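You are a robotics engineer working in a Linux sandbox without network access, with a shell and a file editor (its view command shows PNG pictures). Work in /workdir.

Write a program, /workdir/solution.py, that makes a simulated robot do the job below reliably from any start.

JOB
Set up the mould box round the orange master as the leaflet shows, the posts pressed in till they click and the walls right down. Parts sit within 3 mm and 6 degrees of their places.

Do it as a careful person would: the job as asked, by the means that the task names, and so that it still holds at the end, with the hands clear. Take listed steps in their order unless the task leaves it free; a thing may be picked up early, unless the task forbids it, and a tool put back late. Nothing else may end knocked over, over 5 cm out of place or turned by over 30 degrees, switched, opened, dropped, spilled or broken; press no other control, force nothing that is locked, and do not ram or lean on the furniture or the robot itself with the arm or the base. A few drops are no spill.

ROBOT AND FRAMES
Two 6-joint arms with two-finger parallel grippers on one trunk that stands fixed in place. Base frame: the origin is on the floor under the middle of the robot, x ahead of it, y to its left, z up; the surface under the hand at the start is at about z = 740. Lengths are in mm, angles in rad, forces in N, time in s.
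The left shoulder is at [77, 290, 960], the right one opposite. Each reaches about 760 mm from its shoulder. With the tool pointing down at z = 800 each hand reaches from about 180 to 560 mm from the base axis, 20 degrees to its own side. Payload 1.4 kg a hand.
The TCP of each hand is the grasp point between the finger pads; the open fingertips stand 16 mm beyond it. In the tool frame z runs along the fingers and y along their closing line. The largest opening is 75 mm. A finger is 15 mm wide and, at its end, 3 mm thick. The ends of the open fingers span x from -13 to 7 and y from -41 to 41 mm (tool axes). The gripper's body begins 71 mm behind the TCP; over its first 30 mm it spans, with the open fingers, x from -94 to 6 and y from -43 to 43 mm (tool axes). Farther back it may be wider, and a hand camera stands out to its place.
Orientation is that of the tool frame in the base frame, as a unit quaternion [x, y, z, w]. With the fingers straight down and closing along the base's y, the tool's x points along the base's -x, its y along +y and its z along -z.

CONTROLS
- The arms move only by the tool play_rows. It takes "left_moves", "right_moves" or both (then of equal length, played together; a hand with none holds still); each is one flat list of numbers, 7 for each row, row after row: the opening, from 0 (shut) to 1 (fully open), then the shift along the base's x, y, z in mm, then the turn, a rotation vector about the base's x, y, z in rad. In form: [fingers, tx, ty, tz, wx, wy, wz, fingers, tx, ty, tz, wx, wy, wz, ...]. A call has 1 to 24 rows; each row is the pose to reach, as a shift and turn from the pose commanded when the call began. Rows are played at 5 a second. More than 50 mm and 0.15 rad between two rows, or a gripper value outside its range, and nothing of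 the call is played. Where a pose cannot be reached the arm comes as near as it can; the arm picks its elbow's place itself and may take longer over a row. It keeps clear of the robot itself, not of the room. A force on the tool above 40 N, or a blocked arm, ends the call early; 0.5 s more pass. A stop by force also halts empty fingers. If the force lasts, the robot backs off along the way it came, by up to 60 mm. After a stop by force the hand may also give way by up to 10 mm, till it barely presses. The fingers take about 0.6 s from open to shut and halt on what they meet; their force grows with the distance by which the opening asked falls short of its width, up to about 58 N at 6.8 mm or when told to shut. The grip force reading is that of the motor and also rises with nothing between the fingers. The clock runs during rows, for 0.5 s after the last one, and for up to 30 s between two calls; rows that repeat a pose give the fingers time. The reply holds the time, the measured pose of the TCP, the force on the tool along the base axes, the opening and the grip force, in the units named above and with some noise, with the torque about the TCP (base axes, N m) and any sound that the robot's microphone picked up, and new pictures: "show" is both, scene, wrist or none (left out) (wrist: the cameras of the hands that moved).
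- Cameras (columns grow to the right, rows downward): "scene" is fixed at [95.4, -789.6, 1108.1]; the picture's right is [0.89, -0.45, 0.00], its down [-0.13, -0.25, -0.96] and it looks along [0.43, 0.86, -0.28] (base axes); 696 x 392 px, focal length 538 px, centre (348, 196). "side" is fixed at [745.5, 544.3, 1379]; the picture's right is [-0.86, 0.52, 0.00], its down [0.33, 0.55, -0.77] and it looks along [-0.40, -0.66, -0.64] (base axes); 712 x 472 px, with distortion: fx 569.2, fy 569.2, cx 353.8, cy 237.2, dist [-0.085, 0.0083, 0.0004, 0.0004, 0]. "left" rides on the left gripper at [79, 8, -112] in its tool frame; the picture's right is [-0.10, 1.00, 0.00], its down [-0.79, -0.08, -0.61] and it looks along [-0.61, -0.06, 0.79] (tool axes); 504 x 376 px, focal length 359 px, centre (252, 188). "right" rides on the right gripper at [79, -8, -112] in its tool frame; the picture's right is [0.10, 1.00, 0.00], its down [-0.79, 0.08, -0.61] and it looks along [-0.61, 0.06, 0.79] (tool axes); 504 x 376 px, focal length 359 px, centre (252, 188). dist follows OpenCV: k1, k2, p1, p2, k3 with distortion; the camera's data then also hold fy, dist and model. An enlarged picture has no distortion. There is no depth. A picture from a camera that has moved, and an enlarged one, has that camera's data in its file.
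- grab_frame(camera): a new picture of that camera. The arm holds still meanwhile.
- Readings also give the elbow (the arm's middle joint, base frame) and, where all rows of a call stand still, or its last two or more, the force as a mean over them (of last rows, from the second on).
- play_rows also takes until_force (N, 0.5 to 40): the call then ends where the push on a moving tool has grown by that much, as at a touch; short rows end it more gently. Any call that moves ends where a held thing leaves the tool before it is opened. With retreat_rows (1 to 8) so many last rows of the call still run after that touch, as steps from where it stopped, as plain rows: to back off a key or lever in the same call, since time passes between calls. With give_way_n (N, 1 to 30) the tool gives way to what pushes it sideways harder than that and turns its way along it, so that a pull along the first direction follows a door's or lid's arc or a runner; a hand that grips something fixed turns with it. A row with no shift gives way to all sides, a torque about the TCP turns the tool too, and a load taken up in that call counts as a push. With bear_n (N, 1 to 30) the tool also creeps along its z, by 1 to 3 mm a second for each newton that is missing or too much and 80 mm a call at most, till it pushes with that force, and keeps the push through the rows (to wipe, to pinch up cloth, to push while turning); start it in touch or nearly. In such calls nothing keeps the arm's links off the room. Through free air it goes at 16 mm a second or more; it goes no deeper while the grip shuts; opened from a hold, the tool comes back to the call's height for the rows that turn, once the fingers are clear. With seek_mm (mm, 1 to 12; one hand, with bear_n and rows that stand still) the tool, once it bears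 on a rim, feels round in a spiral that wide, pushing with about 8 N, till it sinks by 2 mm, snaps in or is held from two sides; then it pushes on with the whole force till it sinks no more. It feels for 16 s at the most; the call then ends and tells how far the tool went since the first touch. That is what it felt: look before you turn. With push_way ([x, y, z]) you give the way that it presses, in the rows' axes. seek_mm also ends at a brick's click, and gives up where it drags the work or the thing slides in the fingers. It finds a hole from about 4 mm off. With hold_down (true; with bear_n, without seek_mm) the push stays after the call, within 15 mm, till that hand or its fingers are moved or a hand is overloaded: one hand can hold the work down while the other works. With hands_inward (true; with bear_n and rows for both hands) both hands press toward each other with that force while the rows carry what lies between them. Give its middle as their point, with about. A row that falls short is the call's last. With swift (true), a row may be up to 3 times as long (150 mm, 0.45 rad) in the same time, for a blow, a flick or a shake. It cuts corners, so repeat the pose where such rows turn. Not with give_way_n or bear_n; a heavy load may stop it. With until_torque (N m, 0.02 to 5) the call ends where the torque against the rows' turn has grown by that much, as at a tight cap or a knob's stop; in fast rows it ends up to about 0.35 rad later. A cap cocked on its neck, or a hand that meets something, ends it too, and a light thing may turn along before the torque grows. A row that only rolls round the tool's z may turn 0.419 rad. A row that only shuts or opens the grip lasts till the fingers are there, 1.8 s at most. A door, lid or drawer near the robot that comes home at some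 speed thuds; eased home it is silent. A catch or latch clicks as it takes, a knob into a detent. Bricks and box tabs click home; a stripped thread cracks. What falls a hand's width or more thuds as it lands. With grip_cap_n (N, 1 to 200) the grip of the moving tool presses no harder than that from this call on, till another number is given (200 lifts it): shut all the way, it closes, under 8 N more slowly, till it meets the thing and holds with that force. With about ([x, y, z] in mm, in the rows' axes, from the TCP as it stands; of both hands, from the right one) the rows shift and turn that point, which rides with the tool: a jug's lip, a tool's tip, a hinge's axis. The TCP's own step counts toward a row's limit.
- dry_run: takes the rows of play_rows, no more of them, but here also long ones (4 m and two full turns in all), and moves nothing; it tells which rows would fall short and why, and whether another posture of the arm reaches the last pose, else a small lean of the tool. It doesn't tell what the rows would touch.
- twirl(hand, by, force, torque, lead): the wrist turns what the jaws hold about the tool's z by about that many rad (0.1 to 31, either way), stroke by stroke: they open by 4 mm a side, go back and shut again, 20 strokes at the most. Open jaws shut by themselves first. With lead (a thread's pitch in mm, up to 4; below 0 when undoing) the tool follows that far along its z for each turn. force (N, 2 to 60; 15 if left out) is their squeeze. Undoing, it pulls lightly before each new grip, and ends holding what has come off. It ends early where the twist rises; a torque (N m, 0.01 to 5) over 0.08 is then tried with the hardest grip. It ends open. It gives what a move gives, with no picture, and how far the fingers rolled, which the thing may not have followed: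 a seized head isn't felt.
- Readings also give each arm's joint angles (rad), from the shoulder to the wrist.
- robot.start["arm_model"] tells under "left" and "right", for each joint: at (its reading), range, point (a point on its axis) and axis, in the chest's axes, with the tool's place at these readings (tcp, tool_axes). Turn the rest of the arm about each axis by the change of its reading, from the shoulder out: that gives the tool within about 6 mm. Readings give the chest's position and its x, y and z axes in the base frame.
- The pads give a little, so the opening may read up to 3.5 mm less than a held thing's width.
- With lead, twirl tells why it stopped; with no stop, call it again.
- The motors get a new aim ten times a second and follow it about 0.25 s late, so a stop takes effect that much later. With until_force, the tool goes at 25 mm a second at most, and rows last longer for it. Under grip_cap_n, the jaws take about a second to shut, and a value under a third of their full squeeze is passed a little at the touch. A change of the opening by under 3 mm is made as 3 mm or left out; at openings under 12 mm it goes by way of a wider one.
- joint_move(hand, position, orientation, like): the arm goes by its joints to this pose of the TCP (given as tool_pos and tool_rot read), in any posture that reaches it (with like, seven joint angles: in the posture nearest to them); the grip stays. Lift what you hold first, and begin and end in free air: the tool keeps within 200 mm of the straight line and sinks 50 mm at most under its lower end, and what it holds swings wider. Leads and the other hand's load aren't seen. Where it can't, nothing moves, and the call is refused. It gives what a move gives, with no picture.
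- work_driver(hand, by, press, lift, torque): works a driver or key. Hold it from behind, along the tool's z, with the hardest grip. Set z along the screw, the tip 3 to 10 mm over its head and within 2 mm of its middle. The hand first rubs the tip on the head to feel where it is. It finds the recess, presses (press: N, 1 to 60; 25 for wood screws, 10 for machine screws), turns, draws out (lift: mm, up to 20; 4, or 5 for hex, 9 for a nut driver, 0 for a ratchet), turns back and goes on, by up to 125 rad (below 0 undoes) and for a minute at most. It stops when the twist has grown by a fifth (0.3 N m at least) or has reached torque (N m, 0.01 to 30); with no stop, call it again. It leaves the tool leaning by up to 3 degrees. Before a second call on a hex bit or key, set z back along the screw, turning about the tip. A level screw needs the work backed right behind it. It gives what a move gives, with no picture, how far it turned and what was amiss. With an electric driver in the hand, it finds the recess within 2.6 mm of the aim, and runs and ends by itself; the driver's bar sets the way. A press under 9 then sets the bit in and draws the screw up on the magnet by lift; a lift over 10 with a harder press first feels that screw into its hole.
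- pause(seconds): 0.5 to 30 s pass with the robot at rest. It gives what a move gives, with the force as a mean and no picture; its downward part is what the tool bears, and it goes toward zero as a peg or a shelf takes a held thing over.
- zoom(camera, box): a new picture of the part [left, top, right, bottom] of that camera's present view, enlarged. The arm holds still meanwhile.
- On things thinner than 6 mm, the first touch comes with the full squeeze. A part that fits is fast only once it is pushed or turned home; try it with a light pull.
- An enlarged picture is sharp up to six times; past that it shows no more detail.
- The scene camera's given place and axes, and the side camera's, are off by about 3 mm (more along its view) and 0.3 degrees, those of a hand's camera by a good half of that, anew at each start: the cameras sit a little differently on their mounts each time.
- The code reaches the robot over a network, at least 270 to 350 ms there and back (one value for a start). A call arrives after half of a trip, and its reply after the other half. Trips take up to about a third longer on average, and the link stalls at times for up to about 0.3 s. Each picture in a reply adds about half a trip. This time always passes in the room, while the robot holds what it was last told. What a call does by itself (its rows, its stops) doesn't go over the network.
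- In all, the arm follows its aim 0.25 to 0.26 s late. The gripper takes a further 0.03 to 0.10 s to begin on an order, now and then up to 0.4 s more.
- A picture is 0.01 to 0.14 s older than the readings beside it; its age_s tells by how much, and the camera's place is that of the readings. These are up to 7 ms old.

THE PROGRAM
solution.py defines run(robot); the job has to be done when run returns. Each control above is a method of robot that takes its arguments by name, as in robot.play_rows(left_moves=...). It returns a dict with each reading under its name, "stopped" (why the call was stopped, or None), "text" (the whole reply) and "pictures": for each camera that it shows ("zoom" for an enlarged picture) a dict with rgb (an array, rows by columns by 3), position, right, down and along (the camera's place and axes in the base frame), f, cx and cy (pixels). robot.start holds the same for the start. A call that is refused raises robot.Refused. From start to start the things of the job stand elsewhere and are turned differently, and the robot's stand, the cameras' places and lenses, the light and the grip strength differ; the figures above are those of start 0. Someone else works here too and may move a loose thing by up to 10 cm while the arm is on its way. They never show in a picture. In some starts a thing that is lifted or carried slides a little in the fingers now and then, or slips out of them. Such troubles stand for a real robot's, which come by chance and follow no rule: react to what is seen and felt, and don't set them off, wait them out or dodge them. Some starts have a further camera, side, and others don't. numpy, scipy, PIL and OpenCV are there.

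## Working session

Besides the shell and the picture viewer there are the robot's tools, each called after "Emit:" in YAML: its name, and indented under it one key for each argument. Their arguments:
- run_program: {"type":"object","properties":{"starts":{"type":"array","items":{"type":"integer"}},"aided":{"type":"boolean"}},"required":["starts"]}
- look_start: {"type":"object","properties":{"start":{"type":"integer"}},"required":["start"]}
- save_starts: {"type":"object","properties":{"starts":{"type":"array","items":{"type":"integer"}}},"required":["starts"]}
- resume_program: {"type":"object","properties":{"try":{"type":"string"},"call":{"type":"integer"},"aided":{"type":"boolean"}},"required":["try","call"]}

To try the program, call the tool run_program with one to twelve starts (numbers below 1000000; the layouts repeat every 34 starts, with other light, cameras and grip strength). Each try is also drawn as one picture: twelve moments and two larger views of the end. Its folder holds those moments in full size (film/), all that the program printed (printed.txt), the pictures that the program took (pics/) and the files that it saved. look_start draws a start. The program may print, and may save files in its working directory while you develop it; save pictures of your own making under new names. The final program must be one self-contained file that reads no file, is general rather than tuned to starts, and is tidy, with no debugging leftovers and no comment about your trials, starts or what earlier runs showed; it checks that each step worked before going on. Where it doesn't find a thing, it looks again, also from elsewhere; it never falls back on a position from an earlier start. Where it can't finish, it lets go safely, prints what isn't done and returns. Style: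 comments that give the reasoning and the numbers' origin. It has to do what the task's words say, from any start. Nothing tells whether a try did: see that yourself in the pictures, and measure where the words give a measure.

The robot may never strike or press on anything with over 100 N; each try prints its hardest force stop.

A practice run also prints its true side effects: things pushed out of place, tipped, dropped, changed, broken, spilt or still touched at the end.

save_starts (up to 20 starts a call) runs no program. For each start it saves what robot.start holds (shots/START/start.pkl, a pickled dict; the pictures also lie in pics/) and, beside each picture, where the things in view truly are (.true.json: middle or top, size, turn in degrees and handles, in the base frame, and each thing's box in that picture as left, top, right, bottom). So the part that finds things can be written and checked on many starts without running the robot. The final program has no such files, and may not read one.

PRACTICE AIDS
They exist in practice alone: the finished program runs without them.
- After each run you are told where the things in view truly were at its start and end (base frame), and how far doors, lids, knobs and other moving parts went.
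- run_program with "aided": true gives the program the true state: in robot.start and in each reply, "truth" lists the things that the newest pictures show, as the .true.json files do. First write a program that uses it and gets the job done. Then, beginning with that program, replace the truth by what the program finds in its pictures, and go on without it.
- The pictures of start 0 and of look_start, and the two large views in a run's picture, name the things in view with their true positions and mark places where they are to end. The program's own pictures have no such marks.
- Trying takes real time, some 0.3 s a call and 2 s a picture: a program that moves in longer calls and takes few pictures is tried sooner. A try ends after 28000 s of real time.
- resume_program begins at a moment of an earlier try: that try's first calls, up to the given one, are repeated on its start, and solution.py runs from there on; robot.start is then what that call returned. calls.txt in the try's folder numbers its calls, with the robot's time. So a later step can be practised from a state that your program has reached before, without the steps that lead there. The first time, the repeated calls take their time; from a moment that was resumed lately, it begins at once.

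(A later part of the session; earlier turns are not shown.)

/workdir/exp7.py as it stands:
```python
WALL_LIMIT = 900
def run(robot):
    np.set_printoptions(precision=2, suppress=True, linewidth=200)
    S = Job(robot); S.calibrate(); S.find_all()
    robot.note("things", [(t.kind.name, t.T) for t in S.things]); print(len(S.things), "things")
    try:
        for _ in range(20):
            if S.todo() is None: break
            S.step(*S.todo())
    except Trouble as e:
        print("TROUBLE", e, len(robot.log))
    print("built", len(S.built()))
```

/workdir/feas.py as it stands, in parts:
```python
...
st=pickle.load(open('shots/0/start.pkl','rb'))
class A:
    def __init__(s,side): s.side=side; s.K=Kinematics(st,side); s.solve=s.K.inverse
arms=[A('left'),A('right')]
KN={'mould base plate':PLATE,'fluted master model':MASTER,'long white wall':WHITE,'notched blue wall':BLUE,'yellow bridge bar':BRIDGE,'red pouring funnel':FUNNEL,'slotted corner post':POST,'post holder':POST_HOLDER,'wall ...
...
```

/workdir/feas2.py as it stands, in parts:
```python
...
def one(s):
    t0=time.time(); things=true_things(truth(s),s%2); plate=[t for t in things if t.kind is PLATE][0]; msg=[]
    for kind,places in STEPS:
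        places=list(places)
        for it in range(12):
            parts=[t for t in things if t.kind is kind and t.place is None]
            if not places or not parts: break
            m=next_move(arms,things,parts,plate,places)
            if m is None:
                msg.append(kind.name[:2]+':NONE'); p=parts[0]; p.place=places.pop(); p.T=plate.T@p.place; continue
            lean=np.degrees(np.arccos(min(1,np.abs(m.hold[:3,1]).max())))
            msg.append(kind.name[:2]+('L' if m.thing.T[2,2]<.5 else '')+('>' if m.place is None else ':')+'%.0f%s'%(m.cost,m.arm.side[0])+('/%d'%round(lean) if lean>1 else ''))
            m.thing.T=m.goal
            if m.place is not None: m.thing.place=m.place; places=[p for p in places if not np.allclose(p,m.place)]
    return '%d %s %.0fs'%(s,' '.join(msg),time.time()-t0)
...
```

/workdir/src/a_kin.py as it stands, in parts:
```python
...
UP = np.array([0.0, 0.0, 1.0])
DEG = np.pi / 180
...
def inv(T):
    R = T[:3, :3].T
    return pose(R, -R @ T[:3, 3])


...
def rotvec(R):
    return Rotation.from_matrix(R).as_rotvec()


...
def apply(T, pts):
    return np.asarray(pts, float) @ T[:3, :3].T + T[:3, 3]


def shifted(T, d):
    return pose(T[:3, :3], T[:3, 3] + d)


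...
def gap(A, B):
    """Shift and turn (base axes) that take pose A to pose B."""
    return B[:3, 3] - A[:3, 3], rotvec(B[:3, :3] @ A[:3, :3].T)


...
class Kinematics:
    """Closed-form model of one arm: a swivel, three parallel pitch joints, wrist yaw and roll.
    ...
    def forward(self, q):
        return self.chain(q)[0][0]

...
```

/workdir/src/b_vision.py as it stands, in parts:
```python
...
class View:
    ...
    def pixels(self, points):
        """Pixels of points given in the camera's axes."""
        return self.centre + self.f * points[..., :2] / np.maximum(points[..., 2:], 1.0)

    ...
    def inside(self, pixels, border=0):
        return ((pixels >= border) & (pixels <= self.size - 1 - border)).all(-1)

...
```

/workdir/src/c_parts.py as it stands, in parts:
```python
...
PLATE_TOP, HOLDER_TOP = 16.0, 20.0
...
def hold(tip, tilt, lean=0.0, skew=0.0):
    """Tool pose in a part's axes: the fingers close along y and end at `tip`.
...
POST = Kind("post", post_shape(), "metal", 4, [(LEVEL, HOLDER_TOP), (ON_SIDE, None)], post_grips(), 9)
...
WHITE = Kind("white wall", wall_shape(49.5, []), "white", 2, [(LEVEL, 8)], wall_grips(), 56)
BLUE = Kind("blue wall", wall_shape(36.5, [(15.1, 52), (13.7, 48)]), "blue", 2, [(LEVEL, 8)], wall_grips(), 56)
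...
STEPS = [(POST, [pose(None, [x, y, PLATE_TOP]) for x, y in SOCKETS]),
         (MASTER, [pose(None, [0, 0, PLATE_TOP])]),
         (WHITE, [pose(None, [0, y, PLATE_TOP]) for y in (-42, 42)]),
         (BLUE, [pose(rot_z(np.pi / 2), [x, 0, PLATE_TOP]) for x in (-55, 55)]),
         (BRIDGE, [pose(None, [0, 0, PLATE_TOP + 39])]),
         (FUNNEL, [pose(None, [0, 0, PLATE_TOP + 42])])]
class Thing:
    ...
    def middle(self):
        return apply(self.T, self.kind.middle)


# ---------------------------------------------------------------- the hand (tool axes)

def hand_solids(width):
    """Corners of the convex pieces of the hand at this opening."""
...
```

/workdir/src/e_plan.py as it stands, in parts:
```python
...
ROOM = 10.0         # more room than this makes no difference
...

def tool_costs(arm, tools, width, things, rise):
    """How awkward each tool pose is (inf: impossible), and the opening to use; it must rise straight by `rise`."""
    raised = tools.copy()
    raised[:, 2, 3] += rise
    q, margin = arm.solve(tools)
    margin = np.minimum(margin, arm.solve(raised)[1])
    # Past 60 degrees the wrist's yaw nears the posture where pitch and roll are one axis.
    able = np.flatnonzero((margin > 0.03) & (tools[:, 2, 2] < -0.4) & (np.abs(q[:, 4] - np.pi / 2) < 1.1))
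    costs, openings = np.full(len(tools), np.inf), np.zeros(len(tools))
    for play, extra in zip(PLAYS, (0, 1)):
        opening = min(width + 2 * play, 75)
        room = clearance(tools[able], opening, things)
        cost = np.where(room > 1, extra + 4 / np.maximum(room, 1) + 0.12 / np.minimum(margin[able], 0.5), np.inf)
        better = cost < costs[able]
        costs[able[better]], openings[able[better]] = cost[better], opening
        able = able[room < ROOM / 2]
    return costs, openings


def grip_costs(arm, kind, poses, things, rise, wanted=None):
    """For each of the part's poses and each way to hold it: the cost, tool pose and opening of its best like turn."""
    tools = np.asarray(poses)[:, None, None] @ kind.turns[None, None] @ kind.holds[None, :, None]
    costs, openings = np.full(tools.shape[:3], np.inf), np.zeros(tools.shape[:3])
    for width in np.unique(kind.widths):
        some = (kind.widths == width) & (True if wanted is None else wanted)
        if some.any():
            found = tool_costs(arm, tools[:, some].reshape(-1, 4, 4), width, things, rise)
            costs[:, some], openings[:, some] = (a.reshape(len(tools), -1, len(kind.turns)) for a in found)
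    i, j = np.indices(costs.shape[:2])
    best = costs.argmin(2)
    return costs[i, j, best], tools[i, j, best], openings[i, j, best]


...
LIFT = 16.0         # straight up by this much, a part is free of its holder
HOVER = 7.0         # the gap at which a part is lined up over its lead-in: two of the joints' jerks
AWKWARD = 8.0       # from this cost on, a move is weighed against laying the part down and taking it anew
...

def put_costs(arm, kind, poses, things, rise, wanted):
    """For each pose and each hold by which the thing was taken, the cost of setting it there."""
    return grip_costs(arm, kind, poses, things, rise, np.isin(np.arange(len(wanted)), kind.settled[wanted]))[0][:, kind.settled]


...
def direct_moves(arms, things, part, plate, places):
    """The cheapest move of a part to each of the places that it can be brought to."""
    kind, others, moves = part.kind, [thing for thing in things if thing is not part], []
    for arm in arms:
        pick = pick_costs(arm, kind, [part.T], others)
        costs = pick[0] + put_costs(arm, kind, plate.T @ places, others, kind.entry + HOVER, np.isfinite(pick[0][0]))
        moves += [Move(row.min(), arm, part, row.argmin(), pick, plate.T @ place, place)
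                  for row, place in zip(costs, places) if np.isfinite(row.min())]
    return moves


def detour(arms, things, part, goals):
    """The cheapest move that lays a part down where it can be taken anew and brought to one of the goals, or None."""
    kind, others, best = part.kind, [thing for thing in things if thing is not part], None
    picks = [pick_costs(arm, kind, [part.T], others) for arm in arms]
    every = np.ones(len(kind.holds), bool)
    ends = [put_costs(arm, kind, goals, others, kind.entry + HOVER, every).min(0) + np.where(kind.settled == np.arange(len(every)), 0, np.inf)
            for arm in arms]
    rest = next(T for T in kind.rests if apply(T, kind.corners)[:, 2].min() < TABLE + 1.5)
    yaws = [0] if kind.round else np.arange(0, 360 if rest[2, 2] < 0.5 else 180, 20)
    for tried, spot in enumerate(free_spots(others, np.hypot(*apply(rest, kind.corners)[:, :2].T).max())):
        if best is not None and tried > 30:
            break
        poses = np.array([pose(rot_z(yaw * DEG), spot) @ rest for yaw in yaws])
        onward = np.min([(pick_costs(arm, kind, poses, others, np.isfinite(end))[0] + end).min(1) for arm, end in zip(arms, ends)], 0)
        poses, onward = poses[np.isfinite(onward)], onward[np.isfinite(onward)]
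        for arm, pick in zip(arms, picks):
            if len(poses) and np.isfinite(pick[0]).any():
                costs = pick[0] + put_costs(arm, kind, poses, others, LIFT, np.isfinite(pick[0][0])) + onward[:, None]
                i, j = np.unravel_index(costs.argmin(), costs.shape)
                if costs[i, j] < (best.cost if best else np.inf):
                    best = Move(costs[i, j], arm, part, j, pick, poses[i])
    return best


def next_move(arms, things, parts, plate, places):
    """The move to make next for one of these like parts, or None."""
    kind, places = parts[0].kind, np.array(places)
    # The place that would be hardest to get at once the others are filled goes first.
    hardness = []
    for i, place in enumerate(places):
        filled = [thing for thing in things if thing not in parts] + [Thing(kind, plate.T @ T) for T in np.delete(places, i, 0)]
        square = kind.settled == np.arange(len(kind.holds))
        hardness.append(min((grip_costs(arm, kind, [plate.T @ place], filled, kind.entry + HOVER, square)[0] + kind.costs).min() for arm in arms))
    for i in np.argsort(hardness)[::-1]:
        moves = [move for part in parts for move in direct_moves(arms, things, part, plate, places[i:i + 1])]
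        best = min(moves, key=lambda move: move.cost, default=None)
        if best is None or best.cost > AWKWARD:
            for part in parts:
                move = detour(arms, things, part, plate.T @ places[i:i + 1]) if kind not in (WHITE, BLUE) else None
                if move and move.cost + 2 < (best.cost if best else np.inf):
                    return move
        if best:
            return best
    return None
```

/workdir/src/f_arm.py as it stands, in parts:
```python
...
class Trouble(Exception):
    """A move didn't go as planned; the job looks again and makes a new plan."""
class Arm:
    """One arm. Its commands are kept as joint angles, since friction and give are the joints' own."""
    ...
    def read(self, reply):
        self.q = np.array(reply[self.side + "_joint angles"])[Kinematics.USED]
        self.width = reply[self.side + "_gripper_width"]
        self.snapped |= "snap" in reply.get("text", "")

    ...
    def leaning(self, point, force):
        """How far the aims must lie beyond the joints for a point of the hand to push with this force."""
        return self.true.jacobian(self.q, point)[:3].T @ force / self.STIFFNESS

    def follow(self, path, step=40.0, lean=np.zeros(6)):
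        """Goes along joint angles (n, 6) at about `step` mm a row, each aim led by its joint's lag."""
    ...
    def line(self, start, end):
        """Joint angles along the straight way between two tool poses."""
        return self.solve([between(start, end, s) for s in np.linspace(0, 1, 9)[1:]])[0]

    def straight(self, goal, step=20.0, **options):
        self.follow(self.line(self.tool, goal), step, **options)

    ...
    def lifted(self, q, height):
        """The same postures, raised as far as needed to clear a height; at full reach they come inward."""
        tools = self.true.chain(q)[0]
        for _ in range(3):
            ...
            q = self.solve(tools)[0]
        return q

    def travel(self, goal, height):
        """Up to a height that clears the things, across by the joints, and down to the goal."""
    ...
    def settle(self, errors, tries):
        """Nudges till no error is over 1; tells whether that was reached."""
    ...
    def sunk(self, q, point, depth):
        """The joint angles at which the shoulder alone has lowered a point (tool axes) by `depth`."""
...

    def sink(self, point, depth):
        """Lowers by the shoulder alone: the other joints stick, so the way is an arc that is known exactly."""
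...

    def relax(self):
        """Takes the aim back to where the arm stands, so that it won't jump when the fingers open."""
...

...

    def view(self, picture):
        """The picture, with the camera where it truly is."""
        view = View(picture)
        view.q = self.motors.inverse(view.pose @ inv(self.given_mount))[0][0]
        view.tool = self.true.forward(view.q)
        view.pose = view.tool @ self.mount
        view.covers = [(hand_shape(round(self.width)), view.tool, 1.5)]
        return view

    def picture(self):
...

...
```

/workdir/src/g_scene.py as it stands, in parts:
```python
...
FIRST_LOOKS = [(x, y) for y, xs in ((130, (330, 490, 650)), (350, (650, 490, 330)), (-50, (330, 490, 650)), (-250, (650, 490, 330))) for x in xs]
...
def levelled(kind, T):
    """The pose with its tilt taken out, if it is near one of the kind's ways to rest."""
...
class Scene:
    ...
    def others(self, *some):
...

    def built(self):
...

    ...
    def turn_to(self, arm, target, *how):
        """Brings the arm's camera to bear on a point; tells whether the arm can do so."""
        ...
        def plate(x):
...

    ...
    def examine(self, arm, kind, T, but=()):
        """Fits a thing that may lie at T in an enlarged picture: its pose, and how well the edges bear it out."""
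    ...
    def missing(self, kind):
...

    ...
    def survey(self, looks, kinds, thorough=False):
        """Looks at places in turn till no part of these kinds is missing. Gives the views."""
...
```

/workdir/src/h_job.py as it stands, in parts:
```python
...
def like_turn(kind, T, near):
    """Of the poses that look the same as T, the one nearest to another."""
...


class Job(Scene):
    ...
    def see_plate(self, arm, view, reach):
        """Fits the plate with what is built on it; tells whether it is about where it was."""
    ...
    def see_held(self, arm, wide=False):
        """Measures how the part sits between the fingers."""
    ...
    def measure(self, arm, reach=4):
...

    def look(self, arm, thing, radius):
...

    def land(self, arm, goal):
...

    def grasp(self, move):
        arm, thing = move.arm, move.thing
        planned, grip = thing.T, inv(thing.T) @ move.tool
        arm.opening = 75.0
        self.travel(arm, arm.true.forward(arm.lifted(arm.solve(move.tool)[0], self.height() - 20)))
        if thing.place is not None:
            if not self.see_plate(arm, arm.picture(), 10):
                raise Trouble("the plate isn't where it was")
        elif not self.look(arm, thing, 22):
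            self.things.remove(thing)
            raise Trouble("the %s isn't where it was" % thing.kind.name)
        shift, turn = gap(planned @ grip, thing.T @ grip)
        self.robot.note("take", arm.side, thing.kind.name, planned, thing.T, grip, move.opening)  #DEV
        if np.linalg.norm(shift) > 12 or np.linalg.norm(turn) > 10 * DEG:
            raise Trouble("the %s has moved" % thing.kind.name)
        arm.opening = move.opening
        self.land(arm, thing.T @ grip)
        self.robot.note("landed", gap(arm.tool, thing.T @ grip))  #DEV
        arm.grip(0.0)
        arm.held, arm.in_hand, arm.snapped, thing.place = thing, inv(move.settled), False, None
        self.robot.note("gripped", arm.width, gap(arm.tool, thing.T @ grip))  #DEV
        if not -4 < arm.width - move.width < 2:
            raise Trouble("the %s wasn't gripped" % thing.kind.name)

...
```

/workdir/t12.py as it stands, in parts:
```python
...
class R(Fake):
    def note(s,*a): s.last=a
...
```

View /workdir/pics/m.png

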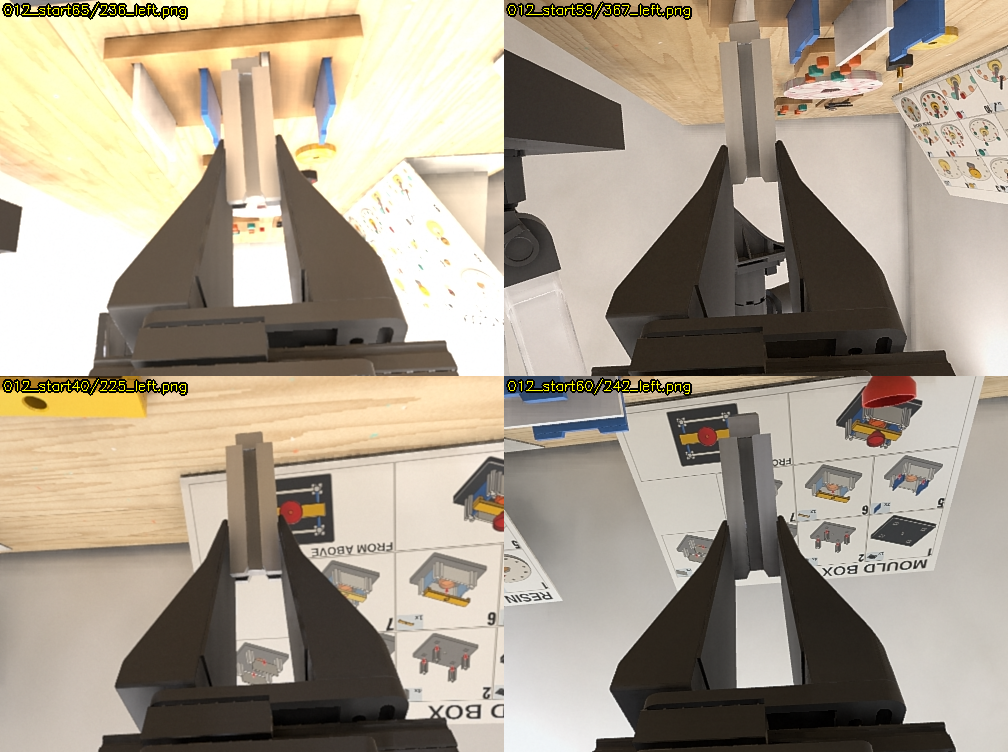

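```bash
cd /workdir && python3 nl.py runs/012_start59 230 270 nudge,hover,plate && python3 - <<'E'
s=open('src/f_arm.py').read()
s=s.replace('''    def view(self, picture):''','''    def sees(self, tools, points):
        """For each tool pose the share of the points that lie in the camera's picture."""
        cameras = tools @ self.mount
        local = (points - cameras[:, None, :3, 3]) @ cameras[:, :3, :3]
        return self.lens.inside(self.lens.pixels(local), 8).mean(1)

    def view(self, picture):''')
open('src/f_arm.py','w').write(s)

s=open('src/e_plan.py').read()
s=s.replace('''def tool_costs(arm, tools, width, things, rise):
    """How awkward each tool pose is (inf: impossible), and the opening to use; it must rise straight by `rise`."""
''','''def tool_costs(arm, tools, width, things, rise, sight=None):
    """How awkward each tool pose is (inf: impossible), and the opening to use.

    The tool must be able to rise straight by `rise`, and from up there its camera should show the points in `sight`.
    """
''')
s=s.replace('''        able = able[room < ROOM / 2]
    return costs, openings''','''        able = able[room < ROOM / 2]
    if sight is not None:
        costs += 0.15 / (arm.sees(raised, sight) + 0.01)
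    return costs, openings''')
s=s.replace("def grip_costs(arm, kind, poses, things, rise, wanted=None):","def grip_costs(arm, kind, poses, things, rise, wanted=None, sight=None):")
s=s.replace("width, things, rise)\n            costs[:, some]","width, things, rise, sight)\n            costs[:, some]")
s=s.replace('''def put_costs(arm, kind, poses, things, rise, wanted):
    """For each pose and each hold by which the thing was taken, the cost of setting it there."""
    return grip_costs(arm, kind, poses, things, rise, np.isin(np.arange(len(wanted)), kind.settled[wanted]))[0][:, kind.settled]
''','''def landmarks(plate):
    """Points all over the plate's top: the more of them a picture holds, the better it tells the plate's place."""
    return apply(plate.T, [(x, y, PLATE_TOP) for x in range(-80, 81, 20) for y in range(-66, 67, 22)])


def put_costs(arm, kind, poses, things, wanted, plate=None):
    """For each pose, on the plate if that is given, and each hold by which the thing was taken: the cost of setting it there."""
    rise, sight = (kind.entry + HOVER, landmarks(plate)) if plate else (LIFT, None)
    return grip_costs(arm, kind, poses, things, rise, np.isin(np.arange(len(wanted)), kind.settled[wanted]), sight)[0][:, kind.settled]
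''')
s=s.replace("put_costs(arm, kind, plate.T @ places, others, kind.entry + HOVER, np.isfinite(pick[0][0]))","put_costs(arm, kind, plate.T @ places, others, np.isfinite(pick[0][0]), plate)")
s=s.replace("def detour(arms, things, part, goals):","def detour(arms, things, part, plate, places):").replace("to one of the goals, or None","to one of the places, or None")
s=s.replace("put_costs(arm, kind, goals, others, kind.entry + HOVER, every)","put_costs(arm, kind, plate.T @ places, others, every, plate)")
s=s.replace("put_costs(arm, kind, poses, others, LIFT, np.isfinite(pick[0][0]))","put_costs(arm, kind, poses, others, np.isfinite(pick[0][0]))")
i=s.index("def next_move")
s=s[:i]+'''def cheapest_move(arms, things, parts, plate, places):
    """The cheapest move of one of these like parts to, or toward, one of the places; or None."""
    best = min((move for part in parts for move in direct_moves(arms, things, part, plate, places)),
               key=lambda move: move.cost, default=None)
    if (best is None or best.cost > AWKWARD) and parts[0].kind not in (WHITE, BLUE):
        for part in parts:
            move = detour(arms, things, part, plate, places)
            if move and move.cost + 2 < (best.cost if best else np.inf):
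                return move
    return best


def next_move(arms, things, parts, plate, places):
    """The move to make next for one of these like parts, or None."""
    kind, places = parts[0].kind, np.array(places)
    standing = [part for part in parts if not part.lying]
    square, hardness = kind.settled == np.arange(len(kind.holds)), []
    for i, place in enumerate(places):
        filled = [thing for thing in things if thing not in parts] + [Thing(kind, plate.T @ T) for T in np.delete(places, i, 0)]
        hardness.append(min((put_costs(arm, kind, [plate.T @ place], filled, square, plate) + kind.costs).min() for arm in arms))
    # The place that would be hardest to get at once the others are filled goes first.
    for i in np.argsort(hardness)[::-1] if standing else []:
        move = cheapest_move(arms, things, standing, plate, places[i:i + 1])
        if move:
            return move
    # A lying post is first stood loosely in whichever socket suits a slanting hand, and taken on from there.
    return cheapest_move(arms, things, parts, plate, places)
'''
open('src/e_plan.py','w').write(s)

s=open('src/c_parts.py').read()
s=s.replace('''        return apply(self.T, self.kind.middle)
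''','''        return apply(self.T, self.kind.middle)

    @property
    def lying(self):
        return self.T[2, 2] < 0.5
''')
open('src/c_parts.py','w').write(s)

s=open('src/h_job.py').read()
i=s.index("    def grasp(self")
s=s[:i]+'''    def face(self, arm, tool, points, share):
        """Goes above a tool pose if that shows a share of the points; else to where the camera faces them."""
        above = arm.true.forward(arm.lifted(arm.solve(tool)[0], self.height() - 15))
        if arm.sees(above[None], points)[0] >= share:
            self.travel(arm, above)
        elif not self.turn_to(arm, points.mean(0), 240, 0, 15):
            raise Trouble("the %s arm's camera can't be brought there" % arm.side)

    def come_down(self, arm, goal):
        """Straight down onto a tool pose, by way of the travelling height if the hand isn't above it."""
        shift, turn = gap(arm.tool, goal)
        if np.hypot(*shift[:2]) > 15 or np.linalg.norm(turn) > 10 * DEG:
            self.travel(arm, goal)
        else:
            arm.follow(np.vstack([arm.line(arm.tool, shifted(goal, -min(shift[2] / 2, 0) * UP)),
                                  arm.line(shifted(goal, -min(shift[2] / 2, 0) * UP), goal)]), 15)

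    def grasp(self, move):
        arm, thing, kind = move.arm, move.thing, move.thing.kind
        planned, grip = thing.T, inv(thing.T) @ move.tool
        arm.opening = 75.0
        self.face(arm, move.tool, apply(thing.T, kind.corners), 0.9)
        if thing.place is not None:
            if not self.see_plate(arm, arm.picture(), 10):
                raise Trouble("the plate isn't where it was")
        elif not self.look(arm, thing, 22):
            self.things.remove(thing)
            raise Trouble("the %s isn't where it was" % kind.name)
        shift, turn = gap(planned @ grip, thing.T @ grip)
        self.robot.note("take", arm.side, kind.name, planned, thing.T, grip, move.opening)  #DEV
        if np.linalg.norm(shift) > 12 or np.linalg.norm(turn) > 10 * DEG:
            raise Trouble("the %s has moved" % kind.name)
        arm.opening = move.opening
        self.come_down(arm, shifted(thing.T @ grip, 30 * UP))
        T, support = self.examine(arm, kind, thing.T, [thing])
        self.robot.note("near", "%.2f" % support, gap(thing.T, T)[0])  #DEV
        if support < 0.35:
            raise Trouble("the %s isn't where it was" % kind.name)
        T = like_turn(kind, T, thing.T)
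        self.land(arm, T @ grip)
        self.robot.note("landed", gap(arm.tool, T @ grip))  #DEV
        arm.grip(0.0)
        arm.held, arm.in_hand, arm.snapped, thing.place = thing, inv(move.settled), False, None
        self.robot.note("gripped", arm.width, gap(arm.tool, T @ grip))  #DEV
        if not -4 < arm.width - move.width < 2:
            raise Trouble("the %s wasn't gripped" % kind.name)

    def best_turn(self, arm, goal, on_plate):
        """The like turn of a goal for the held part that suits the arm best, and the opening to let go with."""
        kind = arm.held.kind
        rise, sight = (kind.entry + HOVER, landmarks(self.plate)) if on_plate else (LIFT, None)
        costs, openings = tool_costs(arm, goal @ kind.turns @ inv(arm.in_hand), round(arm.width), self.others(arm.held), rise, sight)
        if np.isinf(costs.min()):
            raise Trouble("the %s can't be set there as it is held" % kind.name)
        return kind.turns[costs.argmin()], openings[costs.argmin()]

    def offset(self, arm, place, q=None):
        """How far the held part's tip and its axes are off its place, in that place's axes (mm, rad)."""
        tip = arm.held.kind.tip
        T = inv(self.plate.T @ place) @ arm.true.forward(arm.q if q is None else q) @ arm.in_hand
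        return np.r_[apply(T, tip) - tip, rotvec(T[:3, :3])]

    def tool_at(self, arm, place, height):
        return shifted(self.plate.T @ place, height * UP) @ inv(arm.in_hand)

    def lower(self, arm, place, height, force):
        """Straight toward a height above the place, and on till the part bears down with this force."""
        arm.follow(arm.line(arm.tool, self.tool_at(arm, place, height)), 6, arm.leaning(apply(arm.part, arm.held.kind.tip), -force * UP))
        self.robot.note("press", force, self.offset(arm, place), "")  #DEV

    def enter(self, arm, place):
        kind = arm.held.kind
        limits = np.array([0.8, 0.8, 4, 1.5 * DEG, 1.5 * DEG, (20 if kind.round else 1.5 if kind is POST else 0.8) * DEG])

        def errors(q):
            height = self.offset(arm, place, q)[2] - kind.entry
            at_entry = self.offset(arm, place, arm.sunk(q, apply(arm.in_hand, kind.tip), height))
            at_entry[2] = height - HOVER
            return at_entry / limits

        for _ in range(5):
            q = arm.solve(self.tool_at(arm, place, kind.entry))[0][0]
            self.come_down(arm, arm.true.forward(arm.sunk(q, apply(arm.in_hand, kind.tip), -HOVER)))
            for _ in range(4):
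                self.measure(arm)
                self.robot.note("hover", errors(arm.q))  #DEV
                if np.abs(errors(arm.q)).max() < 1.4:
                    break
                arm.settle(errors, 5)
            arm.sink(apply(arm.in_hand, kind.tip), self.offset(arm, place)[2] - kind.entry + 7)
            self.robot.note("sunk0", self.offset(arm, place))  #DEV
            self.lower(arm, place, max(kind.entry - 10, 0), 2)
            self.measure(arm)
            self.robot.note("sunk", self.offset(arm, place))  #DEV
            if self.offset(arm, place)[2] < max(kind.entry - 4.5, 1.5):
                return
        raise Trouble("the %s didn't go in" % kind.name)

    def release(self, arm, opening):
        arm.relax()
        thing, arm.held.T, arm.held = arm.held, arm.part, None
        arm.grip(opening)
        arm.straight(arm.true.forward(arm.lifted(arm.q, apply(thing.T, thing.kind.corners)[:, 2].max() + 8)), 12)

    def lay_down(self, arm, goal):
        thing = arm.held
        turn, opening = self.best_turn(arm, goal, False)
        self.travel(arm, shifted(goal @ turn @ inv(arm.in_hand), 20 * UP))
        self.see_held(arm)
        self.land(arm, shifted(goal @ turn @ inv(arm.in_hand), 6 * UP))
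        arm.sink(apply(arm.in_hand, thing.kind.middle), 10)
        self.release(arm, opening)
        thing.T = levelled(thing.kind, thing.T)

    def bring(self, arm, place):
        turn, opening = self.best_turn(arm, self.plate.T @ place, True)
        self.face(arm, self.tool_at(arm, place @ turn, arm.held.kind.entry + HOVER), landmarks(self.plate), 0.3)
        self.measure(arm, 10)
        self.enter(arm, place @ turn)
        return place @ turn, opening

    def seat(self, arm, place, opening, for_good):
        thing, kind = arm.held, arm.held.kind
        for force in (0, 3) if kind is not POST else (12, 16, 20, 24, 28) if for_good else ():
            if not arm.snapped:
                self.lower(arm, place, 0, force)
        arm.relax()
        self.measure(arm, 6)
        self.robot.note("pressed", self.offset(arm, place), arm.snapped)  #DEV
        thing.home = arm.snapped or kind is not POST
        self.release(arm, opening)
        arm.grip(75.0)
        self.see_plate(arm, arm.picture(), 4)
        T, support = self.examine(arm, kind, self.plate.T @ place, [thing])
        self.robot.note("placed", kind.name, support, gap(self.plate.T @ place, T))  #DEV
        thing.place, thing.T = place, self.plate.T @ place

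    def todo(self):
        for kind, places in STEPS:
            done = [thing for thing in self.built() if thing.kind is kind and thing.home]
            free = [place for place in places if not any(np.allclose(place[:, 3], thing.place[:, 3]) for thing in done)]
            if free:
                return kind, free
        return None

    def step(self, kind, places):
        if self.missing(kind):
            self.survey([(x, y, 0) for x, y in FIRST_LOOKS], [kind])
        parts = [thing for thing in self.things if thing.kind is kind and not thing.home]
        parts = [thing for thing in parts if thing.place is not None] or parts
        move = next_move(self.arms, self.things, parts, self.plate, places) if parts else None
        if move is None:
            raise Trouble("no way was found to move a %s" % kind.name)
        self.robot.note("move", kind.name, move.arm.side, move.cost, move.hold, move.place)  #DEV
        arm, lying, old_place = move.arm, move.thing.lying, move.thing.place
        self.grasp(move)
        if old_place is not None and move.place is not None and np.allclose(old_place[:, 3], move.place[:, 3]):
            self.measure(arm)
            return self.seat(arm, inv(self.plate.T) @ like_turn(kind, move.goal if False else self.plate.T @ old_place, arm.part), move.opening, True)
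        arm.rise(LIFT, 8)
        self.see_held(arm)
        if move.place is None:
            self.lay_down(arm, move.goal)
        else:
            self.seat(arm, *self.bring(arm, move.place), not lying)
'''
s=s.replace("move.goal if False else ","")
open('src/h_job.py','w').write(s)

s=open('feas.py').read()
s=s.replace("""class A:
    def __init__(s,side): s.side=side; s.K=Kinematics(st,side); s.solve=s.K.inverse
arms=[A('left'),A('right')]""","""class R0: start=st
arms=[Arm(R0,'left'),Arm(R0,'right')]""")
open('feas.py','w').write(s)
s=open('feas2.py').read()
s=s.replace("parts=[t for t in things if t.kind is kind and t.place is None]","parts=[t for t in things if t.kind is kind and not t.home]; parts=[t for t in parts if t.place is not None] or parts")
s=s.replace("p.place=places.pop();","p.home=True; p.place=places.pop();")
s=s.replace("""            m.thing.T=m.goal
            if m.place is not None: m.thing.place=m.place; places=""","""            ly=m.thing.lying; m.thing.T=m.goal; m.thing.place=m.place
            if m.place is not None and not ly: m.thing.home=True; places=""")
s=s.replace("m.arm.side[0])+","m.arm.side[0])+'%d'%round(np.degrees(np.arcsin(m.hold[0,2]))*-1)+").replace("kind.name[:2]+('L'","kind.name[:1]+('L'")
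open('feas2.py','w').write(s)
E
export OMP_NUM_THREADS=1 OPENBLAS_NUM_THREADS=1; python3 feas2.py; ./build.sh exp7.py
```

```text
234 plate r 0.79 [-0.8 -5.  -0.  -0.2 -0.2 -0.3]
237 plate r 0.69 [-0.4 -0.1 -0.1 -0.4  0.2  0.1]
237 hover [-2.   0.4 -0.6  0.1  0.2  0.1]
237 nudge [-2.   0.4 -0.6  0.1  0.2  0.1]
238 nudge [ 1.7  2.1 -0.1  0.1 -0.2  0.5]
239 nudge [ 1.1  1.5 -0.4 -0.1 -0.3  0. ]
240 nudge [ 1.3  0.1 -0.4 -0.2 -0.3  0.5]
241 nudge [-1.3  0.3 -0.4 -0.2 -0.   0.2]
242 nudge [-1.1 -1.  -0.5 -0.3 -0.1 -0.4]
245 plate r 0.68 [-0.6  1.5  0.9  0.1  0.   0.1]
245 hover [ 0.5 -2.9 -0.4 -0.1 -0.1 -0.5]
245 nudge [ 0.5 -2.9 -0.4 -0.1 -0.1 -0.5]
246 nudge [-1.5 -0.8 -0.8  0.1  0.  -0.4]
247 nudge [-0.4 -1.2 -0.4  0.1 -0.  -0.4]
248 nudge [-2.  -0.6 -0.8  0.2  0.1 -0.7]
249 nudge [-1.4 -0.4 -0.5  0.1  0.1 -0.5]
252 plate r 0.68 [-0.2 -0.  -0.4 -0.   0.   0.1]
252 hover [-0.1 -0.  -0.4  0.2 -0.  -0.5]
255 plate r 0.68 [ 0.  -0.5 -1.1  0.   0.  -0.1]
258 plate r 0.68 [ 0.2  0.5  1.8 -0.  -0.   0. ]
258 hover [-0.8 -1.1 -1.9  0.1  0.1  0.2]
258 nudge [-0.8 -1.1 -1.9  0.1  0.1  0.2]
259 nudge [-1.1  0.1 -1.4  0.2  0.1 -0. ]
260 nudge [-1.7 -1.  -0.7  0.2  0.2 -0.5]
261 nudge [ 1.9  0.6  0.1  0.3 -0.2 -0.3]
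262 nudge [-3.4 -1.4 -0.2  0.1  0.2 -0.4]
263 nudge [-1.1 -0.5 -0.1  0.2  0.  -0.2]
266 plate r 0.69 [-0.4  0.3 -0.9 -0.1  0.   0.1]
266 hover [-1.4 -1.1  0.1  0.3  0.1 -0.6]
269 plate r 0.68 [-0.4 -0.4 -0.4  0.   0.1 -0.1]
0 p:2l-24 p:2r-24 pL:7l-64 p:2l-12 pL>5l90 pL:3l-64 p:1r0 m:2r-20 w:3r-24 w:2r0 b:2r-24 b:2r-12 b:7r-40/15 f:2l-36 4s
1 p:2l0 pL>5l-70 pL:3r-59 p:2r0 pL>4l-90 pL:3l-59 p:1l0 pL>5l-90 pL:3l-59 p:1l0 m:2l-20 w:2r-12 w:2r-12 b:2r-12 b:2r-24 b:5l-50 f:3l-43 8s
2 p:2l0 p:2l-24 pL:3l-64 p:2l-12 pL:3l54 p:1l0 m:2l-20 w:3r-24 w:3r-36 b:2r-12 b:14r-36/9 b:13l-22/42 f:2l-28 4s
3 p:2l0 p:2l0 pL:4l-64 p:1l0 pL:4l42 p:1l0 m:3l-43 w:2r0 w:2r0 b:2r-12 b:6r-24/3 b:7r-40/15 f:2l-10 2s
4 p:3l-36 p:2l-12 pL:3l-64 p:2l-12 pL:3l-59 p:1l0 m:2l-20 w:4r-48 w:3r-36 b:2r-24 b:13r-36/9 b:3l-30 f:2l-28 1s
5 p:2l0 p:2l0 p:2l-24 pL:4l-59 p:1r0 m:2l-20 w:2r0 w:2r0 b:2r-12 b:2r-12 b:5r-42 f:2r-10 2s
6 p:3l-36 p:2l-24 p:2l-12 pL:3l-64 p:1l0 m:2l-20 w:3r-24 w:3l-24 b:3l-36 b:2r-12 b:4r-42 f:2l-20 2s
7 p:2l0 pL:3l-64 p:1l0 pL:4l-54 p:1l0 pL>8l-90 pL:3l-59 p:1l0 m:2l-20 w:2r0 w:2r-12 b:2r-12 b:2r-24 b:2l-15 f:2l-20 4s
8 p:2l0 pL:3l-59 p:2r0 pL:4l-64 p:1l0 pL>5l-90 pL:3r-59 p:1l0 m:2l-20 w:2r0 w:2r0 b:2r-12 b:12r-24/9 b:3l-30 f:3l-43 4s
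9 p:2l-12 p:1l0 pL:3l-59 p:1l0 pL:4l42 p:1l0 m:2l-28 w:3l-24 w:2r-12 b:2r-12 b:4l-36 b:10l-26/30 f:2l-10 6s
10 p:1l0 p:1l0 pL:4l-64 p:1r0 pL>7l-70 pL:3r54 p:1r0 m:2l-28 w:2r0 w:3r0 b:2r-12 b:13r-36/9 b:2r-15 f:2l-10 3s
11 p:2l-24 pL:3l54 p:2l0 pL:3l54 p:1l0 pL>4l90 pL:3r-64 p:1r0 m:3l-43 w:2r-12 w:3r-24 b:3r-36 b:10r-36/6 b:10l-35/30 f:2l-36 6s
12 p:2l-24 p:3l-36 pL:3l-64 p:1l0 pL:3l-64 p:1r0 m:3l-50 w:3r-24 w:2r-12 b:3r-24 b:3r-24 b:13r-42/30 f:2l-20 3s
13 p:3l-48 p:3r-48 pL:3l-64 p:2l-24 pL>4l90 pL:3r-64 p:2r-12 m:2r-28 w:4r-48 w:3r-24 b:11r-48 b:4r-36 b>5l0 b:3r-30 f:3l-36 7s
14 p:2l-12 pL:3l-59 p:1l0 pL>4l90 pL:3l-59 p:1l0 pL>5l90 pL:3l-59 p:1l0 m:2l-20 w:2r-12 w:3r-24 b:2r-12 b:3r-36 b:10l-35/30 f:2l-10 8s
15 p:2l-12 p:1l0 pL:4l-64 p:1l0 pL>4l90 pL:3l-64 p:1l0 m:2l-36 w:2r0 w:2r-12 b:2r-12 b:2r-12 b:4r-42 f:3l-43 4s
16 p:2l-24 pL:3l-64 p:2l-24 pL:3l-64 p:2l0 pL>4l90 pL:3l-59 p:1l0 m:2l-20 w:3r-36 w:3r-24 b:2r-24 bl:NONE b>13r-40/15 b:2l0 f:2l-20 7s
17 p:2l24 pL:3l-64 p:2l12 pL:3l-64 p:2l0 pL:3l54 p:1l0 m:2l-28 w:3l-12 w:9l-36/3 b:5l-36 b:3r-36 b>19l-35/42 b:2l-15 f:3l-43 3s
18 p:2l-12 p:1l0 pL>4l90 pL:3l-59 p:1l0 pL>5r90 pL:3r-59 p:1l0 m:2l-20 w:2r0 w:2r-12 b:2r-12 b:3r-24 b:3l-30 f:2l-28 5s
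19 p:1l0 p:2l-24 p:1l0 pL:4l-64 p:1r0 m:2l-36 w:2r0 w:2r0 b:2r-12 b:2r-12 b:7r-40/15 f:3l-50 2s
20 p:3l-36 p:2l-24 pL>4l90 pL:3l-64 p:2l-12 pL>4l90 pL:3l-64 p:1l0 m:3r-43 w:3r-36 w:3r-12 b:2r-12 b:13r-36/9 b:3l-15 f:2l-20 5s
21 p:2l0 p:1l0 pL>4l-90 pL:3l48 p:1l0 pL:4l42 p:1l0 m:2l-28 w:2r0 w:3r12 b:2r-24 b:2r-12 b:11l-35/30 f:2l-10 6s
22 p:2l-24 p:3l-36 pL:3l-64 p:2r0 pL:3l-59 p:1l0 m:3l-43 w:3r-36 w:3r-24 b:10r-48 b:6r-48 b:11l-42/30 f:2l-20 4s
23 p:2l0 p:1l0 pL>4l90 pL:3l-59 p:1l0 pL>4l90 pL:3l-59 p:1l0 m:2l-28 w:2r0 w:2r-12 b:2r-12 b:3r-36 b:3r-30 f:3r-43 5s
24 p:2l0 p:2l-24 pL:3l-59 p:1l0 pL>6l90 pL:3r-64 p:1r0 m:2l-20 w:2r0 w:2r0 b:2r-12 b:2r-12 b:4l-42 f:2l-20 4s
25 p:2l0 p:2r-24 p:1l0 pL:3l-59 p:1l0 m:3l-43 w:2r-12 w:2r0 b:2r-12 b:2r-12 b:3r-30 f:2l-10 2s
26 p:2l0 pL:3l-64 p:1r0 pL>4r90 pL:3r-64 p:1r0 pL>7l90 pL:3l-64 p:1l0 m:2l-20 w:2r0 w:2r0 b:2r-12 b:3r-24 b:3l-30 f:3l-43 6s
27 p:3l-36 pL:3r54 p:2r0 pL:3l42 p:2l0 pL>5l-70 pL:3l-64 p:1r0 m:3l-43 w:4r-36 w:2r0 b:2r-24 b:2r-12 b>18r-30/42 b:2r0 f:3l-43 5s
28 p:2l-12 p:1l0 pL:3l-64 p:1l0 pL>4l90 pL:3l-59 p:1l0 m:3l-43 w:3l-24 w:3r-24 b:2r-24 b:4r-36 b:3l-30 f:3l-43 3s
29 p:2l-24 pL:3l-64 p:2r0 pL:3l-64 p:1r0 pL:5l-64 p:1r0 m:2l-36 w:2r-12 w:2r0 b:2r-12 b:3r-24 b:11l-42/30 f:2r-36 4s
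30 p:2l24 pL:3l-64 p:2l12 pL>5l90 pL:3l-64 p:2l0 pL>5l90 pL:3l-64 p:1l0 m:2l-28 w:3r-12 w:8r-36/3 b:3r-36 b:19r-24/16 b:16l-35/42 f:2r-36 8s
31 p:2l-24 p:3r-36 p:2l-12 pL:3l-64 p:1r0 m:2l-36 w:2r-12 w:2r0 b:2r-24 b:2r-12 b:4r-30 f:2l-28 2s
32 p:2l12 p:2l-24 p:2l-24 pL>4l-90 pL:3r-64 p:1l0 m:2l-20 w:3r-24 w:5l-48 b:5l-48 b:10r-24/6 b>20r-35/42 b:2l-15 f:6l-50 6s
33 p:2l-12 pL:3l-59 p:1l0 pL:3l-59 p:1l0 pL:3l-64 p:1l0 m:2r-28 w:2r0 w:2r-12 b:2r-12 b:2r-24 b:14r-35/42 f:3l-43 4s
```

Emit:
run_program:
  starts: [65,59,40,60]
  aided: true

```text
start 65: the program ran to its end; ended at 582 s after 368 calls; force stops 0; side effects: mould master is still touched; picture: runs/013_start65/film.png
truly, at the start (base frame, mm): mould base plate middle [426.0, -47.0, 752.0], turned -176.0 degrees; fluted master model middle [643.0, 172.0, 756.0], turned -67.0 degrees; long white wall middle [406.0, -225.0, 774.0], turned -87.0 degrees; notched blue wall middle [454.0, -222.0, 774.0], turned -87.0 degrees; long white wall middle [502.0, -220.0, 774.0], turned -87.0 degrees; notched blue wall middle [550.0, -217.0, 774.0], turned -87.0 degrees; yellow bridge bar middle [613.0, -66.0, 749.0], turned 35.0 degrees; red pouring funnel middle [574.0, 86.0, 763.0], turned -126.0 degrees; slotted corner post middle [358.0, 134.0, 750.0], turned 48.0 degrees; slotted corner post middle [431.0, 107.0, 783.0], turned -96.0 degrees; slotted corner post middle [488.0, 153.0, 783.0], turned -96.0 degrees; slotted corner post middle [482.0, 101.0, 783.0], turned -96.0 degrees; large teal stud middle [441.0, -470.0, 760.0], turned -90.0 degrees; small orange stud middle [441.0, -512.0, 760.0], turned -90.0 degrees; small orange stud middle [441.0, -428.0, 760.0], turned -90.0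 degrees; stud holder middle [462.0, -470.0, 749.0], turned -90.0 degrees
truly, at the end (base frame, mm): mould base plate middle [426.0, -47.0, 752.0], turned -176.0 degrees; fluted master model middle [427.0, -47.0, 772.0], turned -162.0 degrees; long white wall middle [406.0, -225.0, 774.0], turned -87.0 degrees; notched blue wall middle [454.0, -222.0, 774.0], turned -87.0 degrees; long white wall middle [502.0, -220.0, 774.0], turned -87.0 degrees; notched blue wall middle [550.0, -217.0, 774.0], turned -87.0 degrees; yellow bridge bar middle [613.0, -66.0, 749.0], turned 35.0 degrees; red pouring funnel middle [574.0, 86.0, 763.0], turned -126.0 degrees; slotted corner post middle [374.0, -92.0, 780.0], turned -177.0 degrees; slotted corner post middle [478.0, -1.0, 780.0], turned -177.0 degrees; slotted corner post middle [369.0, -8.0, 780.0], turned 4.0 degrees; slotted corner post middle [484.0, -85.0, 780.0], turned -86.0 degrees; post holder middle [459.0, 129.0, 750.0], turned -97.0 degrees; wall holder middle [478.0, -221.0, 750.0], turned -87.0 degrees; small orange stud middle [441.0, -428.0, 760.0], turned -90.0 degrees; large teal stud middle [441.0, -470.0, 760.0], turned -90.0 degrees
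cal 13 [0.9 0.7 1.  0.6 0.9 1.  0.5 0.6 0.8 1.4 1.8 1.4 1.5] [array([-0.9,  0.3, -0.1,  0.5, -2.4,  1.2]), array([-0.6,  0.9, -0.7, -0.6, -1.4,  0.3])]
15 things
TROUBLE the master isn't seen in the hand 369
built 4
cpu 34 s, wall 305 s, 368 calls {'play_rows': [173, 175.3], 'joint_move': [2, 0.6], 'grab_frame': [84, 43.6], 'zoom': [109, 51.3]}

start 59: the program ran to its end; ended at 497 s after 335 calls; force stops 0; side effects: mould post is still touched; picture: runs/013_start59/film.png
truly, at the start (base frame, mm): mould base plate middle [387.0, -17.0, 752.0], turned -174.0 degrees; fluted master model middle [670.0, 95.0, 756.0], turned 173.0 degrees; long white wall middle [336.0, -197.0, 774.0], turned -96.0 degrees; notched blue wall middle [384.0, -202.0, 774.0], turned -96.0 degrees; long white wall middle [431.0, -207.0, 774.0], turned -96.0 degrees; notched blue wall middle [479.0, -211.0, 774.0], turned -96.0 degrees; yellow bridge bar middle [593.0, -52.0, 749.0], turned 50.0 degrees; red pouring funnel middle [522.0, 357.0, 763.0], turned 139.0 degrees; slotted corner post middle [372.0, 197.0, 783.0], turned -120.0 degrees; slotted corner post middle [302.0, 175.0, 750.0], turned -83.0 degrees; slotted corner post middle [417.0, 171.0, 783.0], turned -120.0 degrees; slotted corner post middle [392.0, 126.0, 783.0], turned -120.0 degrees; post holder middle [382.0, 161.0, 750.0], turned -120.0 degrees; wall holder middle [407.0, -204.0, 750.0], turned -96.0 degrees; funnel holder middle [566.0, 255.0, 752.0], turned -90.0 degrees; small orange stud middle [441.0, -378.0, 760.0], turned -90.0 degrees
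truly, at the end (base frame, mm): mould base plate middle [387.0, -17.0, 752.0], turned -174.0 degrees; fluted master model middle [670.0, 95.0, 756.0], turned 173.0 degrees; long white wall middle [336.0, -197.0, 774.0], turned -96.0 degrees; notched blue wall middle [384.0, -202.0, 774.0], turned -96.0 degrees; long white wall middle [431.0, -207.0, 774.0], turned -96.0 degrees; notched blue wall middle [479.0, -211.0, 774.0], turned -96.0 degrees; yellow bridge bar middle [593.0, -52.0, 749.0], turned 50.0 degrees; red pouring funnel middle [522.0, 357.0, 763.0], turned 139.0 degrees; slotted corner post middle [437.0, 30.0, 780.0], turned -174.0 degrees; slotted corner post middle [336.0, -65.0, 781.0], turned 95.0 degrees; slotted corner post middle [328.0, 19.0, 780.0], turned -175.0 degrees; slotted corner post middle [446.0, -53.0, 780.0], turned -84.0 degrees; wall holder middle [407.0, -204.0, 750.0], turned -96.0 degrees; post holder middle [382.0, 161.0, 750.0], turned -120.0 degrees; large teal stud middle [441.0, -420.0, 760.0], turned -90.0 degrees; small orange stud middle [441.0, -462.0, 760.0], turned -90.0 degrees
cal 14 [0.5 0.6 0.7 0.7 0.9 0.9 0.9 0.6 0.4 1.2 1.1 1.6 1.  1.1] [array([-0.1,  0.4, -0.8, -2.4,  0.8,  1.9]), array([ 0.3,  0.1, -0.1,  2.2,  1.3, -1. ])]
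15 things
TROUBLE the post isn't seen in the hand 336
built 3
cpu 35 s, wall 265 s, 335 calls {'play_rows': [146, 144.7], 'joint_move': [2, 0.6], 'grab_frame': [76, 36.1], 'zoom': [111, 47.3]}

start 40: the program ran to its end; ended at 961 s after 641 calls; force stops 0; side effects: mould bridge is still touched; picture: runs/013_start40/film.png
truly, at the start (base frame, mm): mould base plate middle [481.0, 24.0, 752.0], turned 3.0 degrees; fluted master model middle [561.0, 161.0, 756.0], turned 68.0 degrees; long white wall middle [331.0, -194.0, 774.0], turned -65.0 degrees; notched blue wall middle [374.0, -173.0, 774.0], turned -65.0 degrees; long white wall middle [417.0, -152.0, 774.0], turned -65.0 degrees; notched blue wall middle [461.0, -132.0, 774.0], turned -65.0 degrees; yellow bridge bar middle [588.0, -159.0, 749.0], turned 83.0 degrees; red pouring funnel middle [361.0, 325.0, 763.0], turned -13.0 degrees; slotted corner post middle [424.0, 205.0, 783.0], turned -92.0 degrees; slotted corner post middle [334.0, 186.0, 750.0], turned -134.0 degrees; slotted corner post middle [476.0, 203.0, 783.0], turned -92.0 degrees; slotted corner post middle [474.0, 151.0, 783.0], turned -92.0 degrees; wall holder middle [396.0, -163.0, 750.0], turned -65.0 degrees; post holder middle [449.0, 178.0, 750.0], turned -92.0 degrees; small orange stud middle [441.0, -378.0, 760.0], turned -90.0 degrees; small orange stud middle [483.0, -378.0, 760.0], turned -90.0 degrees
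truly, at the end (base frame, mm): mould base plate middle [482.0, 24.0, 752.0], turned 3.0 degrees; fluted master model middle [482.0, 24.0, 772.0], turned 86.0 degrees; long white wall middle [485.0, -18.0, 782.0], turned 3.0 degrees; notched blue wall middle [537.0, 28.0, 782.0], turned -87.0 degrees; long white wall middle [479.0, 66.0, 782.0], turned 3.0 degrees; notched blue wall middle [427.0, 22.0, 782.0], turned 93.0 degrees; yellow bridge bar middle [494.0, 27.0, 812.0], turned 4.0 degrees; red pouring funnel middle [361.0, 325.0, 763.0], turned -13.0 degrees; slotted corner post middle [534.0, 69.0, 780.0], turned -177.0 degrees; slotted corner post middle [424.0, 63.0, 780.0], turned -177.0 degrees; slotted corner post middle [429.0, -21.0, 780.0], turned -87.0 degrees; slotted corner post middle [539.0, -15.0, 780.0], turned -86.0 degrees; post holder middle [448.0, 177.0, 750.0], turned -93.0 degrees; wall holder middle [395.0, -163.0, 750.0], turned -65.0 degrees; funnel holder middle [566.0, 255.0, 752.0], turned -90.0 degrees; mould box leaflet middle [796.0, 122.0, 873.0], turned -85.0 degrees
cal 14 [1.  0.9 0.7 0.9 1.2 1.2 0.9 0.9 0.8 1.  1.  0.9 1.1 1.1] [array([-0.3,  0.2, -0.2, -1.3,  1.1, -0.8]), array([-0.5,  0.5, -0.2,  2.6,  0.1, -1.6])]
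15 things
TROUBLE the bridge didn't go in 642
built 9
cpu 48 s, wall 571 s, 641 calls {'play_rows': [300, 347.9], 'joint_move': [2, 0.5], 'grab_frame': [139, 78.6], 'zoom': [200, 95.2]}

start 60: the program ran to its end; ended at 593 s after 384 calls; force stops 0; side effects: mould post is still touched; picture: runs/013_start60/film.png
truly, at the start (base frame, mm): mould base plate middle [377.0, -11.0, 752.0], turned -177.0 degrees; fluted master model middle [513.0, 381.0, 756.0], turned -101.0 degrees; long white wall middle [427.0, -176.0, 774.0], turned -92.0 degrees; notched blue wall middle [475.0, -177.0, 774.0], turned -92.0 degrees; long white wall middle [523.0, -179.0, 774.0], turned -92.0 degrees; notched blue wall middle [571.0, -181.0, 774.0], turned -92.0 degrees; yellow bridge bar middle [550.0, 53.0, 749.0], turned 104.0 degrees; red pouring funnel middle [643.0, 83.0, 763.0], turned -118.0 degrees; slotted corner post middle [349.0, 255.0, 750.0], turned 81.0 degrees; slotted corner post middle [326.0, 96.0, 750.0], turned -51.0 degrees; slotted corner post middle [464.0, 298.0, 750.0], turned 158.0 degrees; slotted corner post middle [462.0, 200.0, 783.0], turned -96.0 degrees; post holder middle [439.0, 228.0, 750.0], turned -96.0 degrees; funnel holder middle [566.0, 255.0, 752.0], turned -90.0 degrees; wall holder middle [499.0, -178.0, 750.0], turned -92.0 degrees; small orange stud middle [441.0, -378.0, 760.0], turned -90.0 degrees
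truly, at the end (base frame, mm): mould base plate middle [377.0, -11.0, 752.0], turned -177.0 degrees; fluted master model middle [513.0, 381.0, 756.0], turned -101.0 degrees; long white wall middle [427.0, -176.0, 774.0], turned -92.0 degrees; notched blue wall middle [475.0, -177.0, 774.0], turned -92.0 degrees; long white wall middle [523.0, -179.0, 774.0], turned -92.0 degrees; notched blue wall middle [571.0, -181.0, 774.0], turned -92.0 degrees; yellow bridge bar middle [550.0, 53.0, 749.0], turned 104.0 degrees; red pouring funnel middle [643.0, 83.0, 763.0], turned -118.0 degrees; slotted corner post middle [434.0, -50.0, 780.0], turned -177.0 degrees; slotted corner post middle [320.0, 29.0, 780.0], turned 93.0 degrees; slotted corner post middle [322.0, -57.0, 792.0], turned -87.0 degrees; slotted corner post middle [430.0, 34.0, 780.0], turned -87.0 degrees; wall holder middle [499.0, -178.0, 750.0], turned -92.0 degrees; post holder middle [439.0, 228.0, 750.0], turned -96.0 degrees; small orange stud middle [441.0, -378.0, 760.0], turned -90.0 degrees; small orange stud middle [483.0, -378.0, 760.0], turned -90.0 degrees
cal 14 [0.7 0.5 0.9 0.6 0.8 1.2 0.9 1.1 0.7 0.7 1.2 1.5 1.  1. ] [array([-0.1,  0.6, -0.6,  0. ,  0.7,  2. ]), array([-0.8,  0.6, -1. , -1.4, -1.4,  1.1])]
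15 things
TROUBLE the plate isn't where it was 385
built 3
cpu 38 s, wall 320 s, 384 calls {'play_rows': [179, 187.6], 'joint_move': [2, 0.6], 'grab_frame': [78, 39.0], 'zoom': [125, 53.9]}
```

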